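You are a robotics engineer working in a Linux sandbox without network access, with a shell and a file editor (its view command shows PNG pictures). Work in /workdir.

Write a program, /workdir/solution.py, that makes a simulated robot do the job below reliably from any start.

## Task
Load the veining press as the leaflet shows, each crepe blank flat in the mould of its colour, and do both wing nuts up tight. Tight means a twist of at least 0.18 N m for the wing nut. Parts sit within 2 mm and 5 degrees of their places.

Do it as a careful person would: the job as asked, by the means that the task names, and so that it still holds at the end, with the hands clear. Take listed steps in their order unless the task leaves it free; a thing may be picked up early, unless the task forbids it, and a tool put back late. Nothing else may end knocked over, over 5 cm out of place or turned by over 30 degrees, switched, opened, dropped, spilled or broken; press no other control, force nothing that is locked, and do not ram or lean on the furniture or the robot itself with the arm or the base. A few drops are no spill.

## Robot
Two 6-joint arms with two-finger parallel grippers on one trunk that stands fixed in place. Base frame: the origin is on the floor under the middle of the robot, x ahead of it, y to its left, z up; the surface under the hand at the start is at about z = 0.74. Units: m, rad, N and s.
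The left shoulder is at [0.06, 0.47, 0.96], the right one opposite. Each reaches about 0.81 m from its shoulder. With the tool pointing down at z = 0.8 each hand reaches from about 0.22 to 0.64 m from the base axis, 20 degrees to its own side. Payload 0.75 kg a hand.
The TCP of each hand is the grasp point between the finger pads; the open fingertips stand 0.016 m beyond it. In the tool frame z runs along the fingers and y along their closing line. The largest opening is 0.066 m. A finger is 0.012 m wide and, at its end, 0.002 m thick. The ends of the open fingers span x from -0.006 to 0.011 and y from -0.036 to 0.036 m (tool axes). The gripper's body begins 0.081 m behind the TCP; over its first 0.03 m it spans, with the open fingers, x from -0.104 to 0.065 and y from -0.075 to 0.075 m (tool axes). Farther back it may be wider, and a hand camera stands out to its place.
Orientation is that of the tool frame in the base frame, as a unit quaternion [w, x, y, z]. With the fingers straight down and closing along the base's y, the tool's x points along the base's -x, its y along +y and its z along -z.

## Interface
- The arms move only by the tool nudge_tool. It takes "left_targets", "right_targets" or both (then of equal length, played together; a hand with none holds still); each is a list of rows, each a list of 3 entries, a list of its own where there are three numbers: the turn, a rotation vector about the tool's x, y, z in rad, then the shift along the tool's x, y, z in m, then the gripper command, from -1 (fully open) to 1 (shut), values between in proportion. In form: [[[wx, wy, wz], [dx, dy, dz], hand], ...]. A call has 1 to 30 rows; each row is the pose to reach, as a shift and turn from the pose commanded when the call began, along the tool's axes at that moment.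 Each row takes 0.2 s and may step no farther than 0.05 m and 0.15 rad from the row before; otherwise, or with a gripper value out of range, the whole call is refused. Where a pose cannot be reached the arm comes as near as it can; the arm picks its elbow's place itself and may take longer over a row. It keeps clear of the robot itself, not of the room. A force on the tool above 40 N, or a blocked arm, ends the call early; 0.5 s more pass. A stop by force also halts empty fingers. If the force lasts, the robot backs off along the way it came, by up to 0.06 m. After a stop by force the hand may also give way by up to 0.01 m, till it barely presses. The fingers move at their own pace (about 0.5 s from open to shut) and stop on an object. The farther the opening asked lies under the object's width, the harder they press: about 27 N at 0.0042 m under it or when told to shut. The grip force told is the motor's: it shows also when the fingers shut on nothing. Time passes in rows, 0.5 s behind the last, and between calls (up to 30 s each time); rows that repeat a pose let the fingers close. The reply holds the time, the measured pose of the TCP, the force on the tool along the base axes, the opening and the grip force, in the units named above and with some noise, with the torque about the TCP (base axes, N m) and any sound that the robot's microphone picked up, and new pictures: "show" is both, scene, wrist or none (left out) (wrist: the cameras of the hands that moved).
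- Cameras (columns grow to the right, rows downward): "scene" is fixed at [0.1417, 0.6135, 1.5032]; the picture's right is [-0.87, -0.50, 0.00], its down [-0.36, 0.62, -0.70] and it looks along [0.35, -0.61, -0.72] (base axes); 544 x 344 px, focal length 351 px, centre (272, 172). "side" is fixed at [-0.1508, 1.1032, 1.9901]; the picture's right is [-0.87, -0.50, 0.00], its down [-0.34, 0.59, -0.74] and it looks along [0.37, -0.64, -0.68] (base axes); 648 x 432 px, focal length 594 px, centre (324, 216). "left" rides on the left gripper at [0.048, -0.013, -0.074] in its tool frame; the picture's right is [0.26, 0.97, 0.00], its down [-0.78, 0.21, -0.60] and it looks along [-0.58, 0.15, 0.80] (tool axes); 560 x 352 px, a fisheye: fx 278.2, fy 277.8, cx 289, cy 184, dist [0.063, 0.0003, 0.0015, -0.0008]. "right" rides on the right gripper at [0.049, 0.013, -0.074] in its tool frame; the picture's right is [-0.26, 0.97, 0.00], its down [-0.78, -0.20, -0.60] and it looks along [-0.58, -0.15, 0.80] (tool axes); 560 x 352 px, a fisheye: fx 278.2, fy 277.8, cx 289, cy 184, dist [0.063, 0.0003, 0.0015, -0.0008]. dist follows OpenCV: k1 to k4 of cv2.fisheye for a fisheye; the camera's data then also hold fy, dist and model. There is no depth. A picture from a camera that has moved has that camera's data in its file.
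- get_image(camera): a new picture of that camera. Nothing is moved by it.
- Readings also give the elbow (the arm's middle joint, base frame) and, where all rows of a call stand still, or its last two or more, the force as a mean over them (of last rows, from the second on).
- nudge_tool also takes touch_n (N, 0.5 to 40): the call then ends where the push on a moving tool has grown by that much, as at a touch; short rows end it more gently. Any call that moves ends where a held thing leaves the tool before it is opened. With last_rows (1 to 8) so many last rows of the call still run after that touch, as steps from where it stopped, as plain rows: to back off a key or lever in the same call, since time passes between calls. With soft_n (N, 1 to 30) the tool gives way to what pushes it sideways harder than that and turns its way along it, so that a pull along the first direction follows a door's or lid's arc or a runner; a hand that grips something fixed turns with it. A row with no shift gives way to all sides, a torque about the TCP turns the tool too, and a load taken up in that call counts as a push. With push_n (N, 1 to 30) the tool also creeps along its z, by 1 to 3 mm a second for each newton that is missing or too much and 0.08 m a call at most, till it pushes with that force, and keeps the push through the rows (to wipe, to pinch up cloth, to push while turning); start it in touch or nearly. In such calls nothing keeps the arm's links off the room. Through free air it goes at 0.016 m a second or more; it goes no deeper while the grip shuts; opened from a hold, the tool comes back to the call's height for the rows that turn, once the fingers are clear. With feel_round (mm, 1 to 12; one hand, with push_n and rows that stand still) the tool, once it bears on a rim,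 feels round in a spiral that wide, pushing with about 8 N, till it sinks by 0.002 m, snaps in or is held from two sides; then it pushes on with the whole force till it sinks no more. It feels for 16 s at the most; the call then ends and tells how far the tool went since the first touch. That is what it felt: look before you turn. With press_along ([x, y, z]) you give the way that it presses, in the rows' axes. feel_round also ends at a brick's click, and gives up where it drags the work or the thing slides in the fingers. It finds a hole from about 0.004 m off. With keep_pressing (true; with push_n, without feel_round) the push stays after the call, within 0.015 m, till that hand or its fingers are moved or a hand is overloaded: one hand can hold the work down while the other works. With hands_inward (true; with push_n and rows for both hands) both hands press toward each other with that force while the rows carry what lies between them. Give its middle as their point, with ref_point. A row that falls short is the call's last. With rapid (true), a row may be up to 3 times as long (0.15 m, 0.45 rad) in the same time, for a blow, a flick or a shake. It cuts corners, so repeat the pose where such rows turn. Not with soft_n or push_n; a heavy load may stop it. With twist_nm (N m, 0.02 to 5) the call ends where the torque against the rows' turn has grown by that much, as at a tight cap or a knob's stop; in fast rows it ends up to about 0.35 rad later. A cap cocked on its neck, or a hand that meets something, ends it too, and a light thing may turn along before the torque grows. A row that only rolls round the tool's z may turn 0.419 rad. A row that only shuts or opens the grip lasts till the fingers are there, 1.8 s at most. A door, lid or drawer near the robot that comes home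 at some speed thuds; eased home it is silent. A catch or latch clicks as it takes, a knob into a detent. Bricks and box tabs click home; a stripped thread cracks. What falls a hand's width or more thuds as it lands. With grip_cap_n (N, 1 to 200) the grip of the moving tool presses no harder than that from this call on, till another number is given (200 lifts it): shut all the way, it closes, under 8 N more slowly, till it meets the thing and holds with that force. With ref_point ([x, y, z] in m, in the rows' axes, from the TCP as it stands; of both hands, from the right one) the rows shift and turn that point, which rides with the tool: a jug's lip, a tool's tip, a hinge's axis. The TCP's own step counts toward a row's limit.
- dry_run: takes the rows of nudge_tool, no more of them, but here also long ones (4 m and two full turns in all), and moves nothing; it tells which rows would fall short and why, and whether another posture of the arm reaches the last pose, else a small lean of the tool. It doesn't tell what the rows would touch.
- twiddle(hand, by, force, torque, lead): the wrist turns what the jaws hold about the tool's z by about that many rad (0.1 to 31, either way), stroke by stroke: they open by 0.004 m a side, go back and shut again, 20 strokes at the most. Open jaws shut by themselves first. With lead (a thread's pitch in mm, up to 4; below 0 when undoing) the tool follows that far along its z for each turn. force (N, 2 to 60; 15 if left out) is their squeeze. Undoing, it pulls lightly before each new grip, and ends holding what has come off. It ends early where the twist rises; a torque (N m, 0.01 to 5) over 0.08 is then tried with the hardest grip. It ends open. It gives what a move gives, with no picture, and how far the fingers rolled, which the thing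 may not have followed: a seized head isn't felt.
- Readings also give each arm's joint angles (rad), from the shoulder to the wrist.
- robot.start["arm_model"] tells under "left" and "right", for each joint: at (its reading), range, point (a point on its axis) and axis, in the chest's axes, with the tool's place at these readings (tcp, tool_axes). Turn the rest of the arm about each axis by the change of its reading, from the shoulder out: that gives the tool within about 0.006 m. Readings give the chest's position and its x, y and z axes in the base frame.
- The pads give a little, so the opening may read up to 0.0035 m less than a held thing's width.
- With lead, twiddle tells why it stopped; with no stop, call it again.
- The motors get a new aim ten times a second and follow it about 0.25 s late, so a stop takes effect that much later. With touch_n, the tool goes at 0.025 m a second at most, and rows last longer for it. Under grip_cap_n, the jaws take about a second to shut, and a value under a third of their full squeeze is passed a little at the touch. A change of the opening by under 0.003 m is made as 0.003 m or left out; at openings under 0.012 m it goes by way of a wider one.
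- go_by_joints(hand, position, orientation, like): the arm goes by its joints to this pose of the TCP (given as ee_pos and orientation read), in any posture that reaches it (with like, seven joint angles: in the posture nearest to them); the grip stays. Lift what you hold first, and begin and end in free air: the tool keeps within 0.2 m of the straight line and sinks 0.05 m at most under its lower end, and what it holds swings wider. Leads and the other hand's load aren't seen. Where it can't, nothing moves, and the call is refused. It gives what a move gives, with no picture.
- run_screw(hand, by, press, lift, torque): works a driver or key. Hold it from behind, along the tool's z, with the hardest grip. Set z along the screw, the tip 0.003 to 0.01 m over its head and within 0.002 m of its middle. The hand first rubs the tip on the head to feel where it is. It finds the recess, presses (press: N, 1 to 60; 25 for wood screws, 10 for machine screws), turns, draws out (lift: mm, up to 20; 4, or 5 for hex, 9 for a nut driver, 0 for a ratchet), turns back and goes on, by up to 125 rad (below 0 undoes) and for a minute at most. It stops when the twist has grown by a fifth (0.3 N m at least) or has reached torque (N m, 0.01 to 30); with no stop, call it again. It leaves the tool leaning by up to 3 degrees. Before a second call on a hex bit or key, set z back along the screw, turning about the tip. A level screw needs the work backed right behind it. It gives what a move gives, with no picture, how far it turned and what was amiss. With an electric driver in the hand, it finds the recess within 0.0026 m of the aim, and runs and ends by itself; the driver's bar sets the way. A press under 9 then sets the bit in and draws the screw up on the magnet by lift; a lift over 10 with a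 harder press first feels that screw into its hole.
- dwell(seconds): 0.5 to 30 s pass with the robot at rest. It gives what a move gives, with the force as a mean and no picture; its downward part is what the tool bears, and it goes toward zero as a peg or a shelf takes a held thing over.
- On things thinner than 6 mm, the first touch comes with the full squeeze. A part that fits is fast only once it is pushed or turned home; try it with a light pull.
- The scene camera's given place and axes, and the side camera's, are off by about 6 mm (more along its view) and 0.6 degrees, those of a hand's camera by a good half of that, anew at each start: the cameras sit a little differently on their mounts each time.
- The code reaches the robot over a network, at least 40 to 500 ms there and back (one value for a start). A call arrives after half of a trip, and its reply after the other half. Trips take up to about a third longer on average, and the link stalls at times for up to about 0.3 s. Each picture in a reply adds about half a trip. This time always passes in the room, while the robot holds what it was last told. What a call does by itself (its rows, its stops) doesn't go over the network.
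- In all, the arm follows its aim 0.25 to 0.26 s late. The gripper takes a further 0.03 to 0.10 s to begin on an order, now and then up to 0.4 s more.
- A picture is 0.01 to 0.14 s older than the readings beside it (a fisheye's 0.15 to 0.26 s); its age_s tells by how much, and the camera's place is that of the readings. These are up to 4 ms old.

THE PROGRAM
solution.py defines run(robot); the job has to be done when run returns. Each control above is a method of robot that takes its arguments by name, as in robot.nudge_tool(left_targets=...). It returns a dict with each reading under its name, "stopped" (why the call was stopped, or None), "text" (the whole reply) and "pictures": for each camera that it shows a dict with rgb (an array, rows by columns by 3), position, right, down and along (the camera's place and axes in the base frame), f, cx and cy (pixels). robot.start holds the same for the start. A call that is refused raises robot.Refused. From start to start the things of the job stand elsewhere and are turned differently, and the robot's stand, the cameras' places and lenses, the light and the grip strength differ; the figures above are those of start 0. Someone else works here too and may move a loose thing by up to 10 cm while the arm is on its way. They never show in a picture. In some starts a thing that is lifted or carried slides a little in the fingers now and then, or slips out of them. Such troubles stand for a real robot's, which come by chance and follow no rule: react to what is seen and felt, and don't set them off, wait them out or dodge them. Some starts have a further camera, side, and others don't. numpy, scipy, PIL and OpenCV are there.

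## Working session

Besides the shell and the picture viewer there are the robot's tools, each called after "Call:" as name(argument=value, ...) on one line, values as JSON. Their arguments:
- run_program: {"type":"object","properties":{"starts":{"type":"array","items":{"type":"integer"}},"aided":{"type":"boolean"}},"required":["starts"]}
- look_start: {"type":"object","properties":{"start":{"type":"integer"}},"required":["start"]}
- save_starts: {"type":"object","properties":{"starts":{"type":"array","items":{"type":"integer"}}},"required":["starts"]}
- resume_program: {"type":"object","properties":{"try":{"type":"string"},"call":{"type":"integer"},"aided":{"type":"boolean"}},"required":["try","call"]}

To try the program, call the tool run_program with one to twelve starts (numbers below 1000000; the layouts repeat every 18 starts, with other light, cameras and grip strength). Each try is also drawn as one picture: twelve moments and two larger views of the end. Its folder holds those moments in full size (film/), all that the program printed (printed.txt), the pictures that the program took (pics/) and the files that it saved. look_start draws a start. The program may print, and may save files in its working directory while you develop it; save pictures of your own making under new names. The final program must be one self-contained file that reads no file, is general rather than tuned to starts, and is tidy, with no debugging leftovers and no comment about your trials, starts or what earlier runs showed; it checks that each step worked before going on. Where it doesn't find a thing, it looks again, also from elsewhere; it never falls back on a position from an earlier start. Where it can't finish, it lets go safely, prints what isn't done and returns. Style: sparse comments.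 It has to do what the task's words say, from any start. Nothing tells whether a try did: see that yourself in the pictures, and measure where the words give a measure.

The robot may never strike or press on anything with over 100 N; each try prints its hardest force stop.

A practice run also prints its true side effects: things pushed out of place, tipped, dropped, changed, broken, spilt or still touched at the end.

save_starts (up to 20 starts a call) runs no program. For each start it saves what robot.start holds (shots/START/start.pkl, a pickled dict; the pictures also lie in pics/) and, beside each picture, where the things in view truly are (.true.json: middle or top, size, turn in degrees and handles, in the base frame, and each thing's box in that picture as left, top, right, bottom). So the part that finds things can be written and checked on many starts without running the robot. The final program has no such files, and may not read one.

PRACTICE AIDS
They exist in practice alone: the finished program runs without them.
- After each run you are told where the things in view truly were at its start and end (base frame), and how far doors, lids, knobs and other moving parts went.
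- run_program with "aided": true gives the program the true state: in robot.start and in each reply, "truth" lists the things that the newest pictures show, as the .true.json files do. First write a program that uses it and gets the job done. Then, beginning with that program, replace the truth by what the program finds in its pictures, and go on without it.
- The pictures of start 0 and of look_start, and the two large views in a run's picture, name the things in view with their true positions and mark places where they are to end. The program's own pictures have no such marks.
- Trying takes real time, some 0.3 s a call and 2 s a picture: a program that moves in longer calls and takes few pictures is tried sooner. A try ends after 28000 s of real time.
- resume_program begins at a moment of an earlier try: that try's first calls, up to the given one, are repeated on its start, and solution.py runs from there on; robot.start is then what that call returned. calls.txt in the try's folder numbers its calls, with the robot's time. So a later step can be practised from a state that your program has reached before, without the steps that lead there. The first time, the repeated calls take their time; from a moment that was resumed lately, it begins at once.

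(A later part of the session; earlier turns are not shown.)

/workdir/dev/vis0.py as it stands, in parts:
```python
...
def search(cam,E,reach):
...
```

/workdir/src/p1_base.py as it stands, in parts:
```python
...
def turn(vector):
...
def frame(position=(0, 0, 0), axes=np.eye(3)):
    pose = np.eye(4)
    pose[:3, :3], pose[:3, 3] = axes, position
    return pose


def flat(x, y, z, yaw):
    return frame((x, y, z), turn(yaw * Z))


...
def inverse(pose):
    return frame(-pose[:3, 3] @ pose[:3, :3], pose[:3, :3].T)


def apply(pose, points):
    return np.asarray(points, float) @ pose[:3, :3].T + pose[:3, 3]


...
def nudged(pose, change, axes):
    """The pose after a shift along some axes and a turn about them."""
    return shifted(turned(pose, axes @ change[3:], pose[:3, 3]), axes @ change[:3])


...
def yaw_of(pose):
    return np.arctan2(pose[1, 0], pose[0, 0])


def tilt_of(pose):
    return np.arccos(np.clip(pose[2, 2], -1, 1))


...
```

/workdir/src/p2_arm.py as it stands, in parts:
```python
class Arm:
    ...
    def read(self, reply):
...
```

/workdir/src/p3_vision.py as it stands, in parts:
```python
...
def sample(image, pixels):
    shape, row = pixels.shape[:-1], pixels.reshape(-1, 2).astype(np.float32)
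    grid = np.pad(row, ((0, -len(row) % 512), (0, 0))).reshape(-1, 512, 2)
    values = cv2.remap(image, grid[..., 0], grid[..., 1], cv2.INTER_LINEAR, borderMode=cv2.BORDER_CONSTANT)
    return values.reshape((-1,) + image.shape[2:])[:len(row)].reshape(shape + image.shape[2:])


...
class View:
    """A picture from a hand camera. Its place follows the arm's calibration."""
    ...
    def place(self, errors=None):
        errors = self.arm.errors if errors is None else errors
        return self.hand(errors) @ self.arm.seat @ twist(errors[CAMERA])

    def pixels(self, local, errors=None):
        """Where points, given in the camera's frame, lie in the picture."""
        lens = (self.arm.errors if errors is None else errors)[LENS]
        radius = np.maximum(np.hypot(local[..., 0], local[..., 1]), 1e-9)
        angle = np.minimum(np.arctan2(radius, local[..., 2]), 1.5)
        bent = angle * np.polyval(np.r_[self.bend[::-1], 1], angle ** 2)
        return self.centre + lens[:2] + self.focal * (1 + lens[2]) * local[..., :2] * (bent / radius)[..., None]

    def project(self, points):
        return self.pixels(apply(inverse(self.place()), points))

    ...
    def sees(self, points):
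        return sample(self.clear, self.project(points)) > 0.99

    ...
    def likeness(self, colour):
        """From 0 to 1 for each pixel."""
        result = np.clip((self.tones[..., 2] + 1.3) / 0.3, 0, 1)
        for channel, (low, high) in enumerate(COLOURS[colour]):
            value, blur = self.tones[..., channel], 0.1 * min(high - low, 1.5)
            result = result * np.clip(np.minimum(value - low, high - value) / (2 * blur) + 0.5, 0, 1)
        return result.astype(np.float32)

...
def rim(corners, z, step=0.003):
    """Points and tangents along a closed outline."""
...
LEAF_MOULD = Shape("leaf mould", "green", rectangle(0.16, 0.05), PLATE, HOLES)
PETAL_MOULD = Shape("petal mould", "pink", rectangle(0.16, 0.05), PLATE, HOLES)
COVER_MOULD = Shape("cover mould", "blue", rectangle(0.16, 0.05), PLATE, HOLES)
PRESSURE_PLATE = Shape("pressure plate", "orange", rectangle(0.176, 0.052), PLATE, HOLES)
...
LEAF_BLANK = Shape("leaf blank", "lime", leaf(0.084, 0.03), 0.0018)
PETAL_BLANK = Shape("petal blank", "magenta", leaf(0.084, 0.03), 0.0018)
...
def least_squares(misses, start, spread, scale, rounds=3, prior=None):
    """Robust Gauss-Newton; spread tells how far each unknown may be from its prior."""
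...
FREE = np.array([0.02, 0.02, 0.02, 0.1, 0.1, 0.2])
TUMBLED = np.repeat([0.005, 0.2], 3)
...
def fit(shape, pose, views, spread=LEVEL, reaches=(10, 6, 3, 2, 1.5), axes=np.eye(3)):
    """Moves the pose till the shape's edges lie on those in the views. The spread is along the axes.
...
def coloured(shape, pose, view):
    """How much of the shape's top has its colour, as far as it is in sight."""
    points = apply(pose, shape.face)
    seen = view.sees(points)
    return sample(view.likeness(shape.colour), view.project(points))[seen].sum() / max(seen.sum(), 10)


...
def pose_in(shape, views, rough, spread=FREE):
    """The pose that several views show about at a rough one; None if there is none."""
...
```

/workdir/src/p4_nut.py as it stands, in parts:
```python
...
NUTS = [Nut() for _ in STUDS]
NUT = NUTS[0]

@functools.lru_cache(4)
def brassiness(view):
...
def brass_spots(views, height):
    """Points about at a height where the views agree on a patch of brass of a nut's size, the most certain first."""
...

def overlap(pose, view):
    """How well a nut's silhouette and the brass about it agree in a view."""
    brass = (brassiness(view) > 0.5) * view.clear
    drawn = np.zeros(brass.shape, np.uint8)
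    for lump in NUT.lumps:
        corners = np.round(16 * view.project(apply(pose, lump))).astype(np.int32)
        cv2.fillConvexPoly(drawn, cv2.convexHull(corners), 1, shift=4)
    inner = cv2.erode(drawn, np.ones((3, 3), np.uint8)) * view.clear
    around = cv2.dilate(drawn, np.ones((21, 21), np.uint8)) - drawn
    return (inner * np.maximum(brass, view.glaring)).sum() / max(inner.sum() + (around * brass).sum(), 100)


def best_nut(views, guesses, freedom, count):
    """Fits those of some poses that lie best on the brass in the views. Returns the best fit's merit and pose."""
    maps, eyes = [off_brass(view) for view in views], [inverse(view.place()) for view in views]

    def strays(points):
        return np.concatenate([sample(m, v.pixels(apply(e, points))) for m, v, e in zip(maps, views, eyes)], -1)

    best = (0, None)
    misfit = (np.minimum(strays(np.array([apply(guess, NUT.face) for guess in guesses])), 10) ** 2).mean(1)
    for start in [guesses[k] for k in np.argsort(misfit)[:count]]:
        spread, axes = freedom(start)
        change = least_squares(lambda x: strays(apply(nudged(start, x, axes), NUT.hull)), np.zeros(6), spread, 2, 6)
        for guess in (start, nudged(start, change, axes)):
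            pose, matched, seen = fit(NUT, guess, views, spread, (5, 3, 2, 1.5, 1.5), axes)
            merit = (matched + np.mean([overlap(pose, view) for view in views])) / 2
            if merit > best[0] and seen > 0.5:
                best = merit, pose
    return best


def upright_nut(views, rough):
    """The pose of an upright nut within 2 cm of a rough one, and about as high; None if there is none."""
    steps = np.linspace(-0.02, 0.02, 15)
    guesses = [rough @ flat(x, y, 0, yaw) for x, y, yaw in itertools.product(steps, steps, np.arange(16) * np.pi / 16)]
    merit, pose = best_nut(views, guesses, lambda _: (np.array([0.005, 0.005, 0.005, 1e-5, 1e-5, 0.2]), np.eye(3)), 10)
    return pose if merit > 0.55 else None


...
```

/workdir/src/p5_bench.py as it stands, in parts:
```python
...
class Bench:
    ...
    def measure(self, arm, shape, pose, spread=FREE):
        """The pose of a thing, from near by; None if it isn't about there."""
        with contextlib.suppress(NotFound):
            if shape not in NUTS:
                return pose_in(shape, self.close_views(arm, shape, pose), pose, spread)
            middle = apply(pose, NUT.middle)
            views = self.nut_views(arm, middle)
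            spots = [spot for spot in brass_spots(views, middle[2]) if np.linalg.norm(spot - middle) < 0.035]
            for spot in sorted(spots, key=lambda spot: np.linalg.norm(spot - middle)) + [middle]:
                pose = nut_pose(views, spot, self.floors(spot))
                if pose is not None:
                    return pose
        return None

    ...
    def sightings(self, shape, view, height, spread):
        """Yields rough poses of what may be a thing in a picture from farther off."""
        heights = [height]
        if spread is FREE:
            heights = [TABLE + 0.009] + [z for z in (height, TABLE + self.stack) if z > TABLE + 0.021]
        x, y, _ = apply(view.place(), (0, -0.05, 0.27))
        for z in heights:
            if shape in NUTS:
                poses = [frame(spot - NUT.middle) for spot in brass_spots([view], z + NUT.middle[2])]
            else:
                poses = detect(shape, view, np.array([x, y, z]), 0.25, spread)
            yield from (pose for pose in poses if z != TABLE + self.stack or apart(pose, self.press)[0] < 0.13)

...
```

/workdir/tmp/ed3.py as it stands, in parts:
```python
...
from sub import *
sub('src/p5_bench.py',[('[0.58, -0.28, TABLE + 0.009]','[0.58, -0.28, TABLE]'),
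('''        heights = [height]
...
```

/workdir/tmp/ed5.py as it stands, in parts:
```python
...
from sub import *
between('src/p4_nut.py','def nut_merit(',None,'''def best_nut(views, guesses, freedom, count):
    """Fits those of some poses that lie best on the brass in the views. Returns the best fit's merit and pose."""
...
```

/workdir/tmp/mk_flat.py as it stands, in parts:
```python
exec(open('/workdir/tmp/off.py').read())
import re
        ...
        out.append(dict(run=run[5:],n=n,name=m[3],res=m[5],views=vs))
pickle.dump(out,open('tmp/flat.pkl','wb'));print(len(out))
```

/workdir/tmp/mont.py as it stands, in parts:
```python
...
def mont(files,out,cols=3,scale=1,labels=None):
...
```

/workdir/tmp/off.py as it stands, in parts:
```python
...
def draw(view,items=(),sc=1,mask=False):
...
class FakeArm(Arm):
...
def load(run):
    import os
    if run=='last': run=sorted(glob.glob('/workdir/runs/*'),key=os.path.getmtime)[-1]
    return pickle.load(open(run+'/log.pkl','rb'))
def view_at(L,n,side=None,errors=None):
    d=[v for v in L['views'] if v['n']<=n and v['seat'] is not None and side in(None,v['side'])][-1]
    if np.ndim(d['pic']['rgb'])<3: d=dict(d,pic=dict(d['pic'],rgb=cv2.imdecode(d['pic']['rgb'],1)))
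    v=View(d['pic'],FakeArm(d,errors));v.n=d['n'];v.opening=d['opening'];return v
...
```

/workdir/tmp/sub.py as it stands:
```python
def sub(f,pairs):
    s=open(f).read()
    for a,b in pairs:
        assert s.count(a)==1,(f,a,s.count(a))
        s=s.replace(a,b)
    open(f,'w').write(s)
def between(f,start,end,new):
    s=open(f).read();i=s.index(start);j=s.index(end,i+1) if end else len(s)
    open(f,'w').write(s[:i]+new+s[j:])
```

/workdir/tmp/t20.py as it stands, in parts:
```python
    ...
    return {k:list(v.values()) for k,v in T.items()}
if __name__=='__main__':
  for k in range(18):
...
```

```bash
cd /workdir; rm -rf tmp/src_v1; cp -r src tmp/src_v1; python3 - <<'E'
exec(open('tmp/sub.py').read())
between('src/p4_nut.py','@functools.lru_cache(4)','def upright_nut','''# ---------------------------------------------------------------- silhouettes

@functools.lru_cache(4)
def colouring(colour, view):
    """For each pixel, how likely it shows a thing of this colour. Brass also gleams."""
    gleam = view.likeness("gleam") * (view.tones[..., 2] > 0.05) if colour == "brass" else 0
    return np.maximum(view.likeness(colour), gleam)


def off_colour(colour, view):
    """For each pixel, how far it is from any that may show the colour."""
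    possible = (colouring(colour, view) > 0.3) | (view.clear < 0.5) | view.glaring
    return cv2.distanceTransform((~possible).astype(np.uint8), cv2.DIST_L2, 3)


def brassy(tones):
    return -0.31 < np.median(tones[:, 0]) < 0.02 and np.percentile(tones[:, 1], 80) > 0.55


def patches(shape, views, height):
    """Points about at a height where the views agree on a patch of a shape's colour and size, the most certain first."""
    rays, slack = [], 0.38 * shape.length
    for view in views:
        mask = ((colouring(shape.colour, view) > 0.6) & (view.clear > 0.5)).astype(np.uint8)
        mask = cv2.morphologyEx(mask, cv2.MORPH_OPEN, np.ones((3, 3), np.uint8))
        mask = cv2.morphologyEx(mask, cv2.MORPH_CLOSE, np.ones((7, 7), np.uint8))
        _, labels, stats, centres = cv2.connectedComponentsWithStats(mask)
        depth = cv2.distanceTransform(mask, cv2.DIST_L2, 3)
        for k in range(1, len(centres)):
            eye, sight = view.place()[:3, 3], view.sight(centres[k])
            scale, patch = (height - eye[2]) / min(sight[2], -0.3) / view.focal[0], labels == k
            span, core, area = max(stats[k, 2:4]) * scale, depth[patch].max() * scale, stats[k, 4] * scale ** 2
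            sized = span < 1.54 * shape.length and core > 0.0035 and area > 0.16 * shape.length * shape.width
            if sight[2] < -0.3 and sized and (shape not in NUTS or brassy(view.tones[patch])):
                rays.append((eye, sight))
    spots = []
    while rays:
        eyes, sights = np.array(rays).transpose(1, 0, 2)
        points = eyes + sights * ((height - eyes[:, 2]) / sights[:, 2])[:, None]
        gaps = np.linalg.norm(np.cross(points[:, None] - eyes, sights), axis=2)
        best = np.argmax(np.maximum(slack - gaps, 0).sum(1))
        near = gaps[best] < slack
        across = np.eye(3) - sights[near, :, None] * sights[near, None]
        pull = np.einsum("kij,kj->i", across, eyes[near]) + 0.05 * points[best]
        spot = np.linalg.solve(across.sum(0) + 0.05 * np.eye(3), pull)
        if near.sum() > max(0.5 * sum(view.sees(spot) for view in views), min(len(views) - 1, 1)) and spot[0] < 0.75:
            spots.append(spot)
        rays = [ray for ray, gap in zip(rays, gaps[best]) if gap > 1.5 * slack]
    return spots


def overlap(shape, pose, view):
    """How well a shape's silhouette and its colour agree in a view."""
    coloured_part = (colouring(shape.colour, view) > 0.5) * view.clear
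    drawn = np.zeros(coloured_part.shape, np.uint8)
    for lump in shape.lumps:
        corners = np.round(16 * view.project(apply(pose, lump))).astype(np.int32)
        cv2.fillConvexPoly(drawn, cv2.convexHull(corners), 1, shift=4)
    inner = cv2.erode(drawn, np.ones((3, 3), np.uint8)) * view.clear
    around = cv2.dilate(drawn, np.ones((21, 21), np.uint8)) - drawn
    agreed = (inner * np.maximum(coloured_part, view.glaring)).sum()
    return agreed / max(inner.sum() + (around * coloured_part).sum(), 100)


def best_pose(shape, views, guesses, freedom, count):
    """Fits those of some poses that lie best on the shape's colour. Returns the best fit's merit and pose."""
    maps, eyes = [off_colour(shape.colour, view) for view in views], [inverse(view.place()) for view in views]

    def strays(points):
        return np.concatenate([sample(m, v.pixels(apply(e, points))) for m, v, e in zip(maps, views, eyes)], -1)

    best = (0, None)
    misfit = (np.minimum(strays(np.array([apply(guess, shape.face) for guess in guesses])), 10) ** 2).mean(1)
    for start in [guesses[k] for k in np.argsort(misfit)[:count]]:
        spread, axes = freedom(start)
        change = least_squares(lambda x: strays(apply(nudged(start, x, axes), shape.hull)), np.zeros(6), spread, 2, 6)
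        for guess in (start, nudged(start, change, axes)):
            pose, matched, seen = fit(shape, guess, views, spread, (5, 3, 2, 1.5, 1.5), axes)
            merit = (matched + np.mean([overlap(shape, pose, view) for view in views])) / 2
            if merit > best[0] and seen > 0.5:
                best = merit, pose
    return best


def leaning_pose(shape, views, spot):
    """The merit and the pose of a flat thing that several views show about at a point, however it is tipped."""
    tips = itertools.product(np.arange(24) * np.pi / 24, np.arange(-0.6, 0.7, 0.2), np.arange(-1.4, 1.5, 0.2))
    guesses = [frame(spot, turn(yaw * Z) @ turn(pitch * Y) @ turn(roll * X)) @ frame(-shape.height / 2 * Z)
               for yaw, pitch, roll in tips]
    return best_pose(shape, views, guesses, lambda _: (TUMBLED * [2, 2, 2, 1, 1, 1], np.eye(3)), 14)


''')
s=open('src/p4_nut.py').read()
s=s.replace('best_nut(views','best_pose(NUT, views').replace('overlap(pose, view)','overlap(NUT, pose, view)')
open('src/p4_nut.py','w').write(s)
s=open('src/p5_bench.py').read()
s=s.replace('brass_spots(views','patches(shape, views').replace('brass_spots([view]','patches(shape, [view]')
open('src/p5_bench.py','w').write(s)
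E
cat > tmp/t_flat.py <<'E'
exec(open('/workdir/tmp/off.py').read())
import re
def P6(p): return 'None' if p is None else '(%.1f %.1f %.1f yaw %.1f tilt %.1f)'%(*(p[:3,3]*1e3),np.degrees(yaw_of(p)),np.degrees(tilt_of(p)))
D=pickle.load(open('tmp/flat.pkl','rb'))
by={s.name:s for s in (LEAF_MOULD,PETAL_MOULD,COVER_MOULD,PRESSURE_PLATE,LEAF_BLANK,PETAL_BLANK)}
def V(d):
    d=dict(d,pic=dict(d['pic'],rgb=cv2.imdecode(d['pic']['rgb'],1)));return View(d['pic'],FakeArm(d))
def rough(d):
    m=re.match(r'\((\S+) (\S+) (\S+) yaw (\S+)',d['res'])
    return None if not m else flat(*[float(m[k])/1e3 for k in(1,2,3)],np.radians(float(m[4])))
if __name__=='__main__':
  for d in D:
    if not re.search(sys.argv[1],d['run']+' '+d['name']+' '+d['res']): continue
    shape=by[d['name']];vs=[V(x) for x in d['views']];r=rough(d)
    t=time.time();line='%s #%d %s '%(d['run'],d['n'],d['name'])
    if r is not None:
        p=pose_in(shape,vs,r)
        if p is not None: line+='old %s m %.2f ov %.2f'%(P6(p),fit(shape,p,vs,FREE,(1.5,))[1],np.mean([overlap(shape,p,v) for v in vs]))
    sp=patches(shape,vs,0.76 if r is None else r[2,3])
    for s in sp[:1]:
        m,q=leaning_pose(shape,vs,s);line+=' | %d new %s merit %.2f'%(len(sp),P6(q),m)
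    print(line,'%.1fs'%(time.time()-t),flush=True)
E
python3 tmp/t_flat.py '072_start(25|30) .*blank'
```

```text
072_start25 #320 leaf blank old (639.2 -369.4 767.1 yaw -96.1 tilt 0.9) m 0.90 ov 0.99 | 1 new (641.4 -367.9 763.5 yaw 88.0 tilt 37.1) merit 0.70 0.8s
072_start25 #604 petal blank old (574.4 -362.8 766.4 yaw -96.7 tilt 3.0) m 0.91 ov 0.93 | 1 new (574.7 -360.3 767.7 yaw 86.8 tilt 6.4) merit 0.79 0.8s
072_start25 #627 petal blank old (404.4 -40.5 762.8 yaw 81.0 tilt 2.3) m 0.83 ov 0.92 | 1 new (403.1 -39.2 759.7 yaw 94.6 tilt 20.6) merit 0.57 0.8s
072_start25 #642 petal blank  0.0s
072_start25 #676 petal blank  0.0s
072_start25 #711 petal blank  0.0s
072_start25 #725 petal blank  0.0s
072_start25 #730 petal blank  0.0s
072_start25 #749 petal blank  | 1 new (407.6 -43.4 753.8 yaw 61.4 tilt 72.1) merit 0.72 0.6s
072_start25 #754 petal blank  0.0s
072_start25 #768 petal blank  0.0s
072_start30 #266 leaf blank old (629.6 -328.5 767.1 yaw -94.8 tilt 1.0) m 0.87 ov 0.99 | 1 new (629.8 -326.9 766.7 yaw 85.2 tilt 0.4) merit 0.92 0.7s
072_start30 #287 leaf blank old (637.9 -339.1 747.7 yaw -95.9 tilt 15.2) m 0.57 ov 0.79 | 1 new (638.7 -326.5 764.0 yaw 88.3 tilt 28.1) merit 0.85 0.8s
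072_start30 #295 leaf blank old (638.9 -329.9 762.2 yaw -93.8 tilt 24.5) m 0.69 ov 0.90 | 1 new (639.8 -326.4 761.4 yaw 91.0 tilt 27.8) merit 0.82 0.8s
072_start30 #313 leaf blank  | 1 new (638.9 -343.3 760.3 yaw 81.0 tilt 31.0) merit 0.70 0.6s
072_start30 #320 leaf blank old (643.4 -372.2 743.2 yaw -100.1 tilt 18.1) m 0.56 ov 0.70 | 1 new (637.0 -341.9 765.1 yaw 89.5 tilt 28.4) merit 0.76 0.8s
072_start30 #328 leaf blank  | 1 new (638.0 -342.1 757.0 yaw 89.8 tilt 44.6) merit 0.62 0.6s
072_start30 #336 leaf blank old (635.9 -341.6 761.7 yaw -91.4 tilt 8.1) m 0.63 ov 0.81 | 1 new (636.6 -342.4 765.7 yaw 86.8 tilt 28.0) merit 0.86 0.8s
072_start30 #355 leaf blank  | 1 new (619.9 -352.8 767.0 yaw 127.7 tilt 15.3) merit 0.94 0.6s
072_start30 #363 leaf blank old (620.8 -353.4 766.6 yaw -53.2 tilt 13.7) m 0.92 ov 0.99 | 1 new (619.8 -352.1 766.8 yaw 126.8 tilt 14.2) merit 0.94 0.8s
072_start30 #448 petal blank old (564.7 -322.5 766.6 yaw -94.6 tilt 1.5) m 0.89 ov 0.91 | 1 new (564.8 -320.7 766.5 yaw 85.6 tilt 1.6) merit 0.90 0.7s
```

```bash
cd /workdir; python3 - <<'E'
exec(open('tmp/sub.py').read())
f='src/p4_nut.py'
between(f,'def off_colour','def brassy','''def off_colour(shape, view):
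    """For each pixel, how far it is from any that may show a shape's colour; for a flat one, from its outline."""
    colour = colouring(shape.colour, view)
    possible = (colour > 0.3) | (view.clear < 0.5) | view.glaring
    outside = cv2.distanceTransform((~possible).astype(np.uint8), cv2.DIST_L2, 3)
    if shape in NUTS:
        return outside
    inside = cv2.morphologyEx((colour > 0.5).astype(np.uint8), cv2.MORPH_CLOSE, np.ones((7, 7), np.uint8))
    return outside - cv2.distanceTransform(inside, cv2.DIST_L2, 3)


''')
sub(f,[('''            sized = span < 1.54 * shape.length and core > 0.0035 and area > 0.16 * shape.length * shape.width
            if sight[2] < -0.3 and sized and (shape not in NUTS or brassy(view.tones[patch])):
''','''            sized = span < 1.54 * shape.length and area > 1e-4
            if sight[2] < -0.3 and sized and (shape not in NUTS or core > 0.0035 and brassy(view.tones[patch])):
'''),
('''    maps, eyes = [off_colour(shape.colour, view) for view in views], [inverse(view.place()) for view in views]
''','''    maps, eyes = [off_colour(shape, view) for view in views], [inverse(view.place()) for view in views]
    waist = rim(shape.outline, shape.height / 2, shape.length / 16)[:, :3] if shape not in NUTS else None
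    rough, exact = (shape.face, shape.hull) if shape in NUTS else (waist, waist)
'''),
('''    misfit = (np.minimum(strays(np.array([apply(guess, shape.face) for guess in guesses])), 10) ** 2).mean(1)
''','''    misfit = (np.minimum(abs(strays(np.array([apply(guess, rough) for guess in guesses]))), 10) ** 2).mean(1)
'''),
('strays(apply(nudged(start, x, axes), shape.hull))','strays(apply(nudged(start, x, axes), exact))')])
E
python3 tmp/t_flat.py '072_start(25|30) .*blank'
```

```text
072_start25 #320 leaf blank old (639.2 -369.4 767.1 yaw -96.1 tilt 0.9) m 0.90 ov 0.99 | 1 new (639.4 -367.7 766.9 yaw 83.7 tilt 1.7) merit 0.95 0.8s
072_start25 #604 petal blank old (574.4 -362.8 766.4 yaw -96.7 tilt 3.0) m 0.91 ov 0.93 | 1 new (574.6 -361.0 766.4 yaw 83.2 tilt 3.1) merit 0.92 0.7s
072_start25 #627 petal blank old (404.4 -40.5 762.8 yaw 81.0 tilt 2.3) m 0.83 ov 0.92 | 1 new (404.3 -40.9 763.0 yaw 81.4 tilt 1.5) merit 0.89 0.7s
072_start25 #642 petal blank  0.0s
072_start25 #676 petal blank  0.0s
072_start25 #711 petal blank  0.0s
072_start25 #725 petal blank  0.0s
072_start25 #730 petal blank  | 1 new (407.8 -43.3 753.3 yaw 63.4 tilt 72.4) merit 0.68 0.6s
072_start25 #749 petal blank  | 1 new (408.4 -42.4 754.8 yaw 63.4 tilt 72.9) merit 0.72 0.6s
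072_start25 #754 petal blank  0.0s
072_start25 #768 petal blank  0.0s
072_start30 #266 leaf blank old (629.6 -328.5 767.1 yaw -94.8 tilt 1.0) m 0.87 ov 0.99 | 1 new (629.8 -326.9 766.7 yaw 85.1 tilt 0.9) merit 0.92 0.7s
072_start30 #287 leaf blank old (637.9 -339.1 747.7 yaw -95.9 tilt 15.2) m 0.57 ov 0.79 | 1 new (638.5 -328.2 764.6 yaw 85.6 tilt 27.9) merit 0.91 0.8s
072_start30 #295 leaf blank old (638.9 -329.9 762.2 yaw -93.8 tilt 24.5) m 0.69 ov 0.90 | 1 new (639.8 -325.9 761.8 yaw 90.4 tilt 28.4) merit 0.82 0.8s
072_start30 #313 leaf blank  | 1 new (637.0 -342.6 765.1 yaw 84.9 tilt 28.8) merit 0.82 0.6s
072_start30 #320 leaf blank old (643.4 -372.2 743.2 yaw -100.1 tilt 18.1) m 0.56 ov 0.70 | 1 new (637.1 -341.3 764.6 yaw 88.4 tilt 28.1) merit 0.83 0.9s
072_start30 #328 leaf blank  | 1 new (636.6 -342.3 764.6 yaw 86.7 tilt 26.3) merit 0.90 0.6s
072_start30 #336 leaf blank old (635.9 -341.6 761.7 yaw -91.4 tilt 8.1) m 0.63 ov 0.81 | 1 new (636.5 -342.0 765.1 yaw 87.2 tilt 24.5) merit 0.88 0.8s
072_start30 #355 leaf blank  | 1 new (620.1 -353.0 767.1 yaw 127.7 tilt 15.6) merit 0.95 0.6s
072_start30 #363 leaf blank old (620.8 -353.4 766.6 yaw -53.2 tilt 13.7) m 0.92 ov 0.99 | 1 new (619.8 -352.0 766.8 yaw 126.8 tilt 14.1) merit 0.95 0.7s
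072_start30 #448 petal blank old (564.7 -322.5 766.6 yaw -94.6 tilt 1.5) m 0.89 ov 0.91 | 1 new (564.9 -320.7 766.2 yaw 85.6 tilt 1.6) merit 0.90 0.7s
```

```bash
cd /workdir; python3 - <<'E'
import sys
exec(open('tmp/t_flat.py').read().split("if __name__")[0])
L=load('runs/072_start25')
true=frame((0.408,-0.043,0.754),turn(np.radians(63)*Z)@turn(1.26*X))
for n in (638,640,642,676,709,723,725,727,730,747,749):
    v=view_at(L,n);px=v.project(apply(true,PETAL_BLANK.face));t=sample(v.tones,px)
    t=t[t[:,0]>0.5]
    print(n,len(t),np.percentile(t,[10,50,90],axis=0).T.ravel() if len(t) else '', '%.2f'%coloured(PETAL_BLANK,true,v))
v=view_at(L,627)
for name,pts in (('pink top',[(0.37,-0.035,0.79),(0.36,-0.05,0.79)]),):
    print(name,sample(v.tones,v.project(np.array(pts))))
ims=[]
for n in (627,640,725,749):
    v=view_at(L,n);ims+=[draw(v),np.dstack([(v.likeness('magenta')*255).astype(np.uint8)]*2+[((v.tones[...,0]>0.8)&(v.tones[...,1]<-0.1)).astype(np.uint8)*255])]
mont(ims,'tmp/a.png',2,0.8)
E
```

```text
638 147 [ 1.18  2.17  2.51 -1.36 -1.13 -0.35 -0.11 -0.01  0.09] 0.84
640 147 [ 1.23  2.    2.35 -1.33 -1.05 -0.48 -0.06  0.05  0.13] 0.89
642 140 [ 0.69  1.    1.53 -0.83 -0.47 -0.2  -0.14  0.01  0.06] 0.49
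676 145 [ 0.91  2.14  2.42 -1.33 -1.08 -0.1  -0.18  0.01  0.07] 0.77
709 147 [ 1.09  1.82  2.39 -1.29 -0.78 -0.28 -0.17 -0.07 -0.  ] 0.74
723 147 [ 1.15  2.24  2.53 -1.37 -1.26 -0.29 -0.17 -0.01  0.11] 0.85
725 116 [ 0.64  1.16  1.83 -0.2   0.05  0.44 -1.95 -1.39 -0.78] 0.00
727 145 [ 0.87  1.57  2.15 -1.22 -0.65 -0.23 -0.2  -0.06  0.04] 0.70
730 147 [ 1.15  1.99  2.35 -1.34 -1.04 -0.38 -0.1  -0.01  0.06] 0.84
747 147 [ 0.97  1.63  2.1  -1.25 -0.84 -0.34 -0.01  0.07  0.14] 0.79
749 147 [ 1.11  2.27  2.44 -1.34 -1.25 -0.33 -0.09  0.04  0.11] 0.86
pink top [[ 0.36 -0.38 -0.4 ]
 [ 0.41  0.13 -1.46]]
```

View /workdir/tmp/a.png

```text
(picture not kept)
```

```bash
cd /workdir; python3 tmp/t_flat.py '072_start(18|19|20) .*(mould|plate)' | cut -c5-
```

```text
start18 #246 leaf mould old (562.6 327.8 765.7 yaw 98.2 tilt 0.1) m 0.94 ov 0.98 | 1 new (562.6 327.9 765.7 yaw 98.2 tilt 0.1) merit 0.96 0.9s
start18 #293 leaf mould old (307.3 -19.6 761.9 yaw -10.3 tilt 0.1) m 0.92 ov 0.93 | 1 new (303.2 -18.8 761.9 yaw 169.7 tilt 0.0) merit 0.76 0.9s
start18 #317 leaf mould old (307.3 -18.5 762.3 yaw 169.8 tilt 0.4) m 0.88 ov 0.94 | 1 new (299.5 -28.8 738.1 yaw 0.6 tilt 22.1) merit 0.66 0.9s
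start18 #341 petal mould old (412.2 306.4 766.5 yaw 98.1 tilt 0.5) m 0.95 ov 0.98 | 1 new (410.8 302.1 750.9 yaw 97.5 tilt 15.9) merit 0.65 0.9s
start18 #383 petal mould old (306.8 -19.3 776.1 yaw -10.3 tilt 0.3) m 0.91 ov 0.95 | 1 new (303.1 -19.2 764.5 yaw 171.7 tilt 12.9) merit 0.63 0.9s
start18 #403 petal mould old (306.7 -18.7 775.7 yaw 169.7 tilt 0.4) m 0.87 ov 0.92 | 1 new (296.9 -13.2 757.5 yaw 52.9 tilt 35.5) merit 0.41 0.9s
start18 #430 cover mould old (637.9 338.7 766.0 yaw 98.2 tilt 0.3) m 1.00 ov 0.98 | 1 new (637.9 338.7 766.0 yaw 98.2 tilt 0.3) merit 0.99 1.0s
start18 #522 cover mould old (306.2 -17.4 790.4 yaw -9.3 tilt 0.2) m 0.86 ov 0.93 | 1 new (303.3 -9.0 781.5 yaw 171.4 tilt 23.9) merit 0.68 1.0s
start18 #526 pressure plate old (487.6 317.2 766.2 yaw 98.1 tilt 0.2) m 0.91 ov 0.80 | 2 new (488.1 312.5 747.7 yaw 97.9 tilt 13.0) merit 0.57 0.9s
start18 #570 pressure plate old (306.2 -17.4 804.3 yaw -9.4 tilt 0.4) m 0.79 ov 0.78 | 2 new (296.6 -10.6 770.9 yaw 171.5 tilt 50.4) merit 0.49 1.0s
start18 #674 pressure plate old (306.3 -16.9 803.8 yaw 170.8 tilt 0.2) m 0.75 ov 0.73 | 1 new (309.3 -33.0 780.9 yaw 59.7 tilt 64.3) merit 0.36 1.1s
start19 #285 leaf mould old (562.2 377.7 765.4 yaw 94.6 tilt 0.9) m 0.99 ov 0.97 | 1 new (565.8 380.4 756.7 yaw 95.8 tilt 10.4) merit 0.72 0.8s
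start19 #304 leaf mould old (555.9 411.6 736.1 yaw 94.5 tilt 1.1) m 0.51 ov 0.67 | 1 new (558.5 375.4 748.2 yaw 91.0 tilt 15.7) merit 0.60 1.0s
start19 #312 leaf mould  | 1 new (556.6 384.2 762.3 yaw 97.3 tilt 9.9) merit 0.62 0.7s
start19 #319 leaf mould old (557.1 378.6 765.9 yaw 94.8 tilt 0.7) m 0.99 ov 0.97 | 1 new (564.9 384.7 746.1 yaw 103.8 tilt 21.0) merit 0.67 0.9s
start19 #351 leaf mould old (310.5 -10.3 762.1 yaw -24.2 tilt 0.1) m 0.90 ov 0.96 | 1 new (312.6 -7.8 757.9 yaw 155.9 tilt 10.9) merit 0.76 0.9s
start19 #372 leaf mould old (311.4 -8.1 762.4 yaw 155.9 tilt 0.8) m 0.90 ov 0.91 | 1 new (294.2 -13.9 736.0 yaw 149.1 tilt 14.9) merit 0.62 0.9s
start19 #457 petal mould old (411.0 365.7 766.2 yaw 94.5 tilt 0.4) m 0.98 ov 0.98 | 1 new (412.5 366.4 763.8 yaw 94.3 tilt 6.4) merit 0.83 0.9s
start19 #497 petal mould old (310.2 -11.1 776.1 yaw -24.3 tilt 0.4) m 0.91 ov 0.95 | 1 new (310.5 -9.0 760.7 yaw 155.7 tilt 13.7) merit 0.69 0.9s
start19 #517 petal mould old (310.8 -8.6 776.3 yaw 155.7 tilt 0.2) m 0.91 ov 0.89 | 1 new (304.9 -5.9 776.3 yaw 155.7 tilt 0.2) merit 0.77 0.8s
start19 #542 cover mould old (638.2 383.8 765.6 yaw 94.6 tilt 0.2) m 0.99 ov 0.98 | 1 new (643.9 380.3 755.6 yaw 95.1 tilt 14.1) merit 0.71 0.9s
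start19 #586 cover mould old (310.7 -10.7 790.3 yaw -24.2 tilt 0.4) m 0.88 ov 0.93 | 1 new (310.2 -11.8 788.6 yaw 156.8 tilt 1.9) merit 0.77 0.9s
start19 #590 pressure plate old (486.4 371.7 765.8 yaw 94.6 tilt 0.8) m 0.90 ov 0.94 | 3 new (605.8 570.7 751.6 yaw 51.0 tilt 72.7) merit 0.44 0.8s
start19 #631 pressure plate old (309.9 -10.1 804.1 yaw -24.1 tilt 0.2) m 0.84 ov 0.84 | 1 new (301.6 -28.0 746.6 yaw 90.3 tilt 37.9) merit 0.36 1.0s
start19 #820 pressure plate old (310.5 -8.0 803.8 yaw 155.7 tilt 1.0) m 0.79 ov 0.74 | 2 new (281.7 -17.8 814.6 yaw 90.7 tilt 77.6) merit 0.36 1.1s
start19 #852 pressure plate old (310.2 -8.2 804.0 yaw 155.7 tilt 0.5) m 0.83 ov 0.76 | 2 new (303.8 -7.0 757.6 yaw 68.0 tilt 34.4) merit 0.37 1.1s
start19 #1151 pressure plate old (304.7 -13.8 804.0 yaw 158.7 tilt 0.5) m 0.75 ov 0.74 | 2 new None merit 0.00 1.1s
start20 #228 leaf mould old (600.6 224.5 765.9 yaw 92.5 tilt 0.3) m 0.99 ov 0.98 | 1 new (606.6 229.2 747.3 yaw 95.9 tilt 14.3) merit 0.65 0.9s
start20 #274 leaf mould old (307.6 -29.1 762.3 yaw -15.6 tilt 0.2) m 0.91 ov 0.93 | 1 new (313.4 -32.3 747.0 yaw 165.6 tilt 13.6) merit 0.61 0.9s
start20 #294 leaf mould old (307.6 -27.4 762.0 yaw 164.3 tilt 0.3) m 0.90 ov 0.94 | 1 new (307.6 -27.4 762.0 yaw 164.3 tilt 0.3) merit 0.92 0.9s
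start20 #355 petal mould old (448.4 217.8 766.1 yaw 92.6 tilt 0.4) m 0.97 ov 0.99 | 1 new (448.4 217.8 766.1 yaw 92.6 tilt 0.4) merit 0.98 0.9s
start20 #397 petal mould old (307.8 -28.7 776.3 yaw -15.8 tilt 0.2) m 0.93 ov 0.96 | 1 new (306.0 -34.8 768.5 yaw 164.3 tilt 20.7) merit 0.66 0.8s
start20 #416 petal mould old (307.7 -26.6 776.6 yaw 164.1 tilt 0.3) m 0.89 ov 0.95 | 1 new (302.2 -25.0 776.7 yaw 164.1 tilt 0.3) merit 0.82 0.8s
start20 #442 cover mould old (676.4 228.2 766.2 yaw 92.5 tilt 0.2) m 1.00 ov 0.97 | 1 new (677.6 228.8 764.5 yaw 92.7 tilt 1.0) merit 0.89 0.9s
start20 #465 cover mould old (340.0 431.7 739.8 yaw 29.9 tilt 1.0) m 1.00 ov 0.98 | 1 new (337.0 430.6 727.7 yaw 30.0 tilt 9.0) merit 0.75 0.9s
start20 #506 cover mould old (306.9 -27.3 790.3 yaw -16.0 tilt 0.2) m 0.88 ov 0.94 | 1 new (306.9 -27.3 790.3 yaw 164.0 tilt 0.2) merit 0.91 0.9s
start20 #510 pressure plate old (524.8 221.2 765.7 yaw 92.6 tilt 0.3) m 0.93 ov 0.95 | 2 new (523.7 226.7 753.5 yaw 90.9 tilt 12.8) merit 0.67 0.9s
start20 #554 pressure plate old (307.2 -27.3 804.0 yaw -16.0 tilt 0.5) m 0.82 ov 0.80 | 2 new (288.9 -36.9 763.1 yaw 1.3 tilt 63.8) merit 0.49 1.2s
start20 #914 pressure plate old (306.0 -26.9 804.2 yaw 164.8 tilt 0.9) m 0.81 ov 0.76 | 2 new None merit 0.00 1.1s
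```

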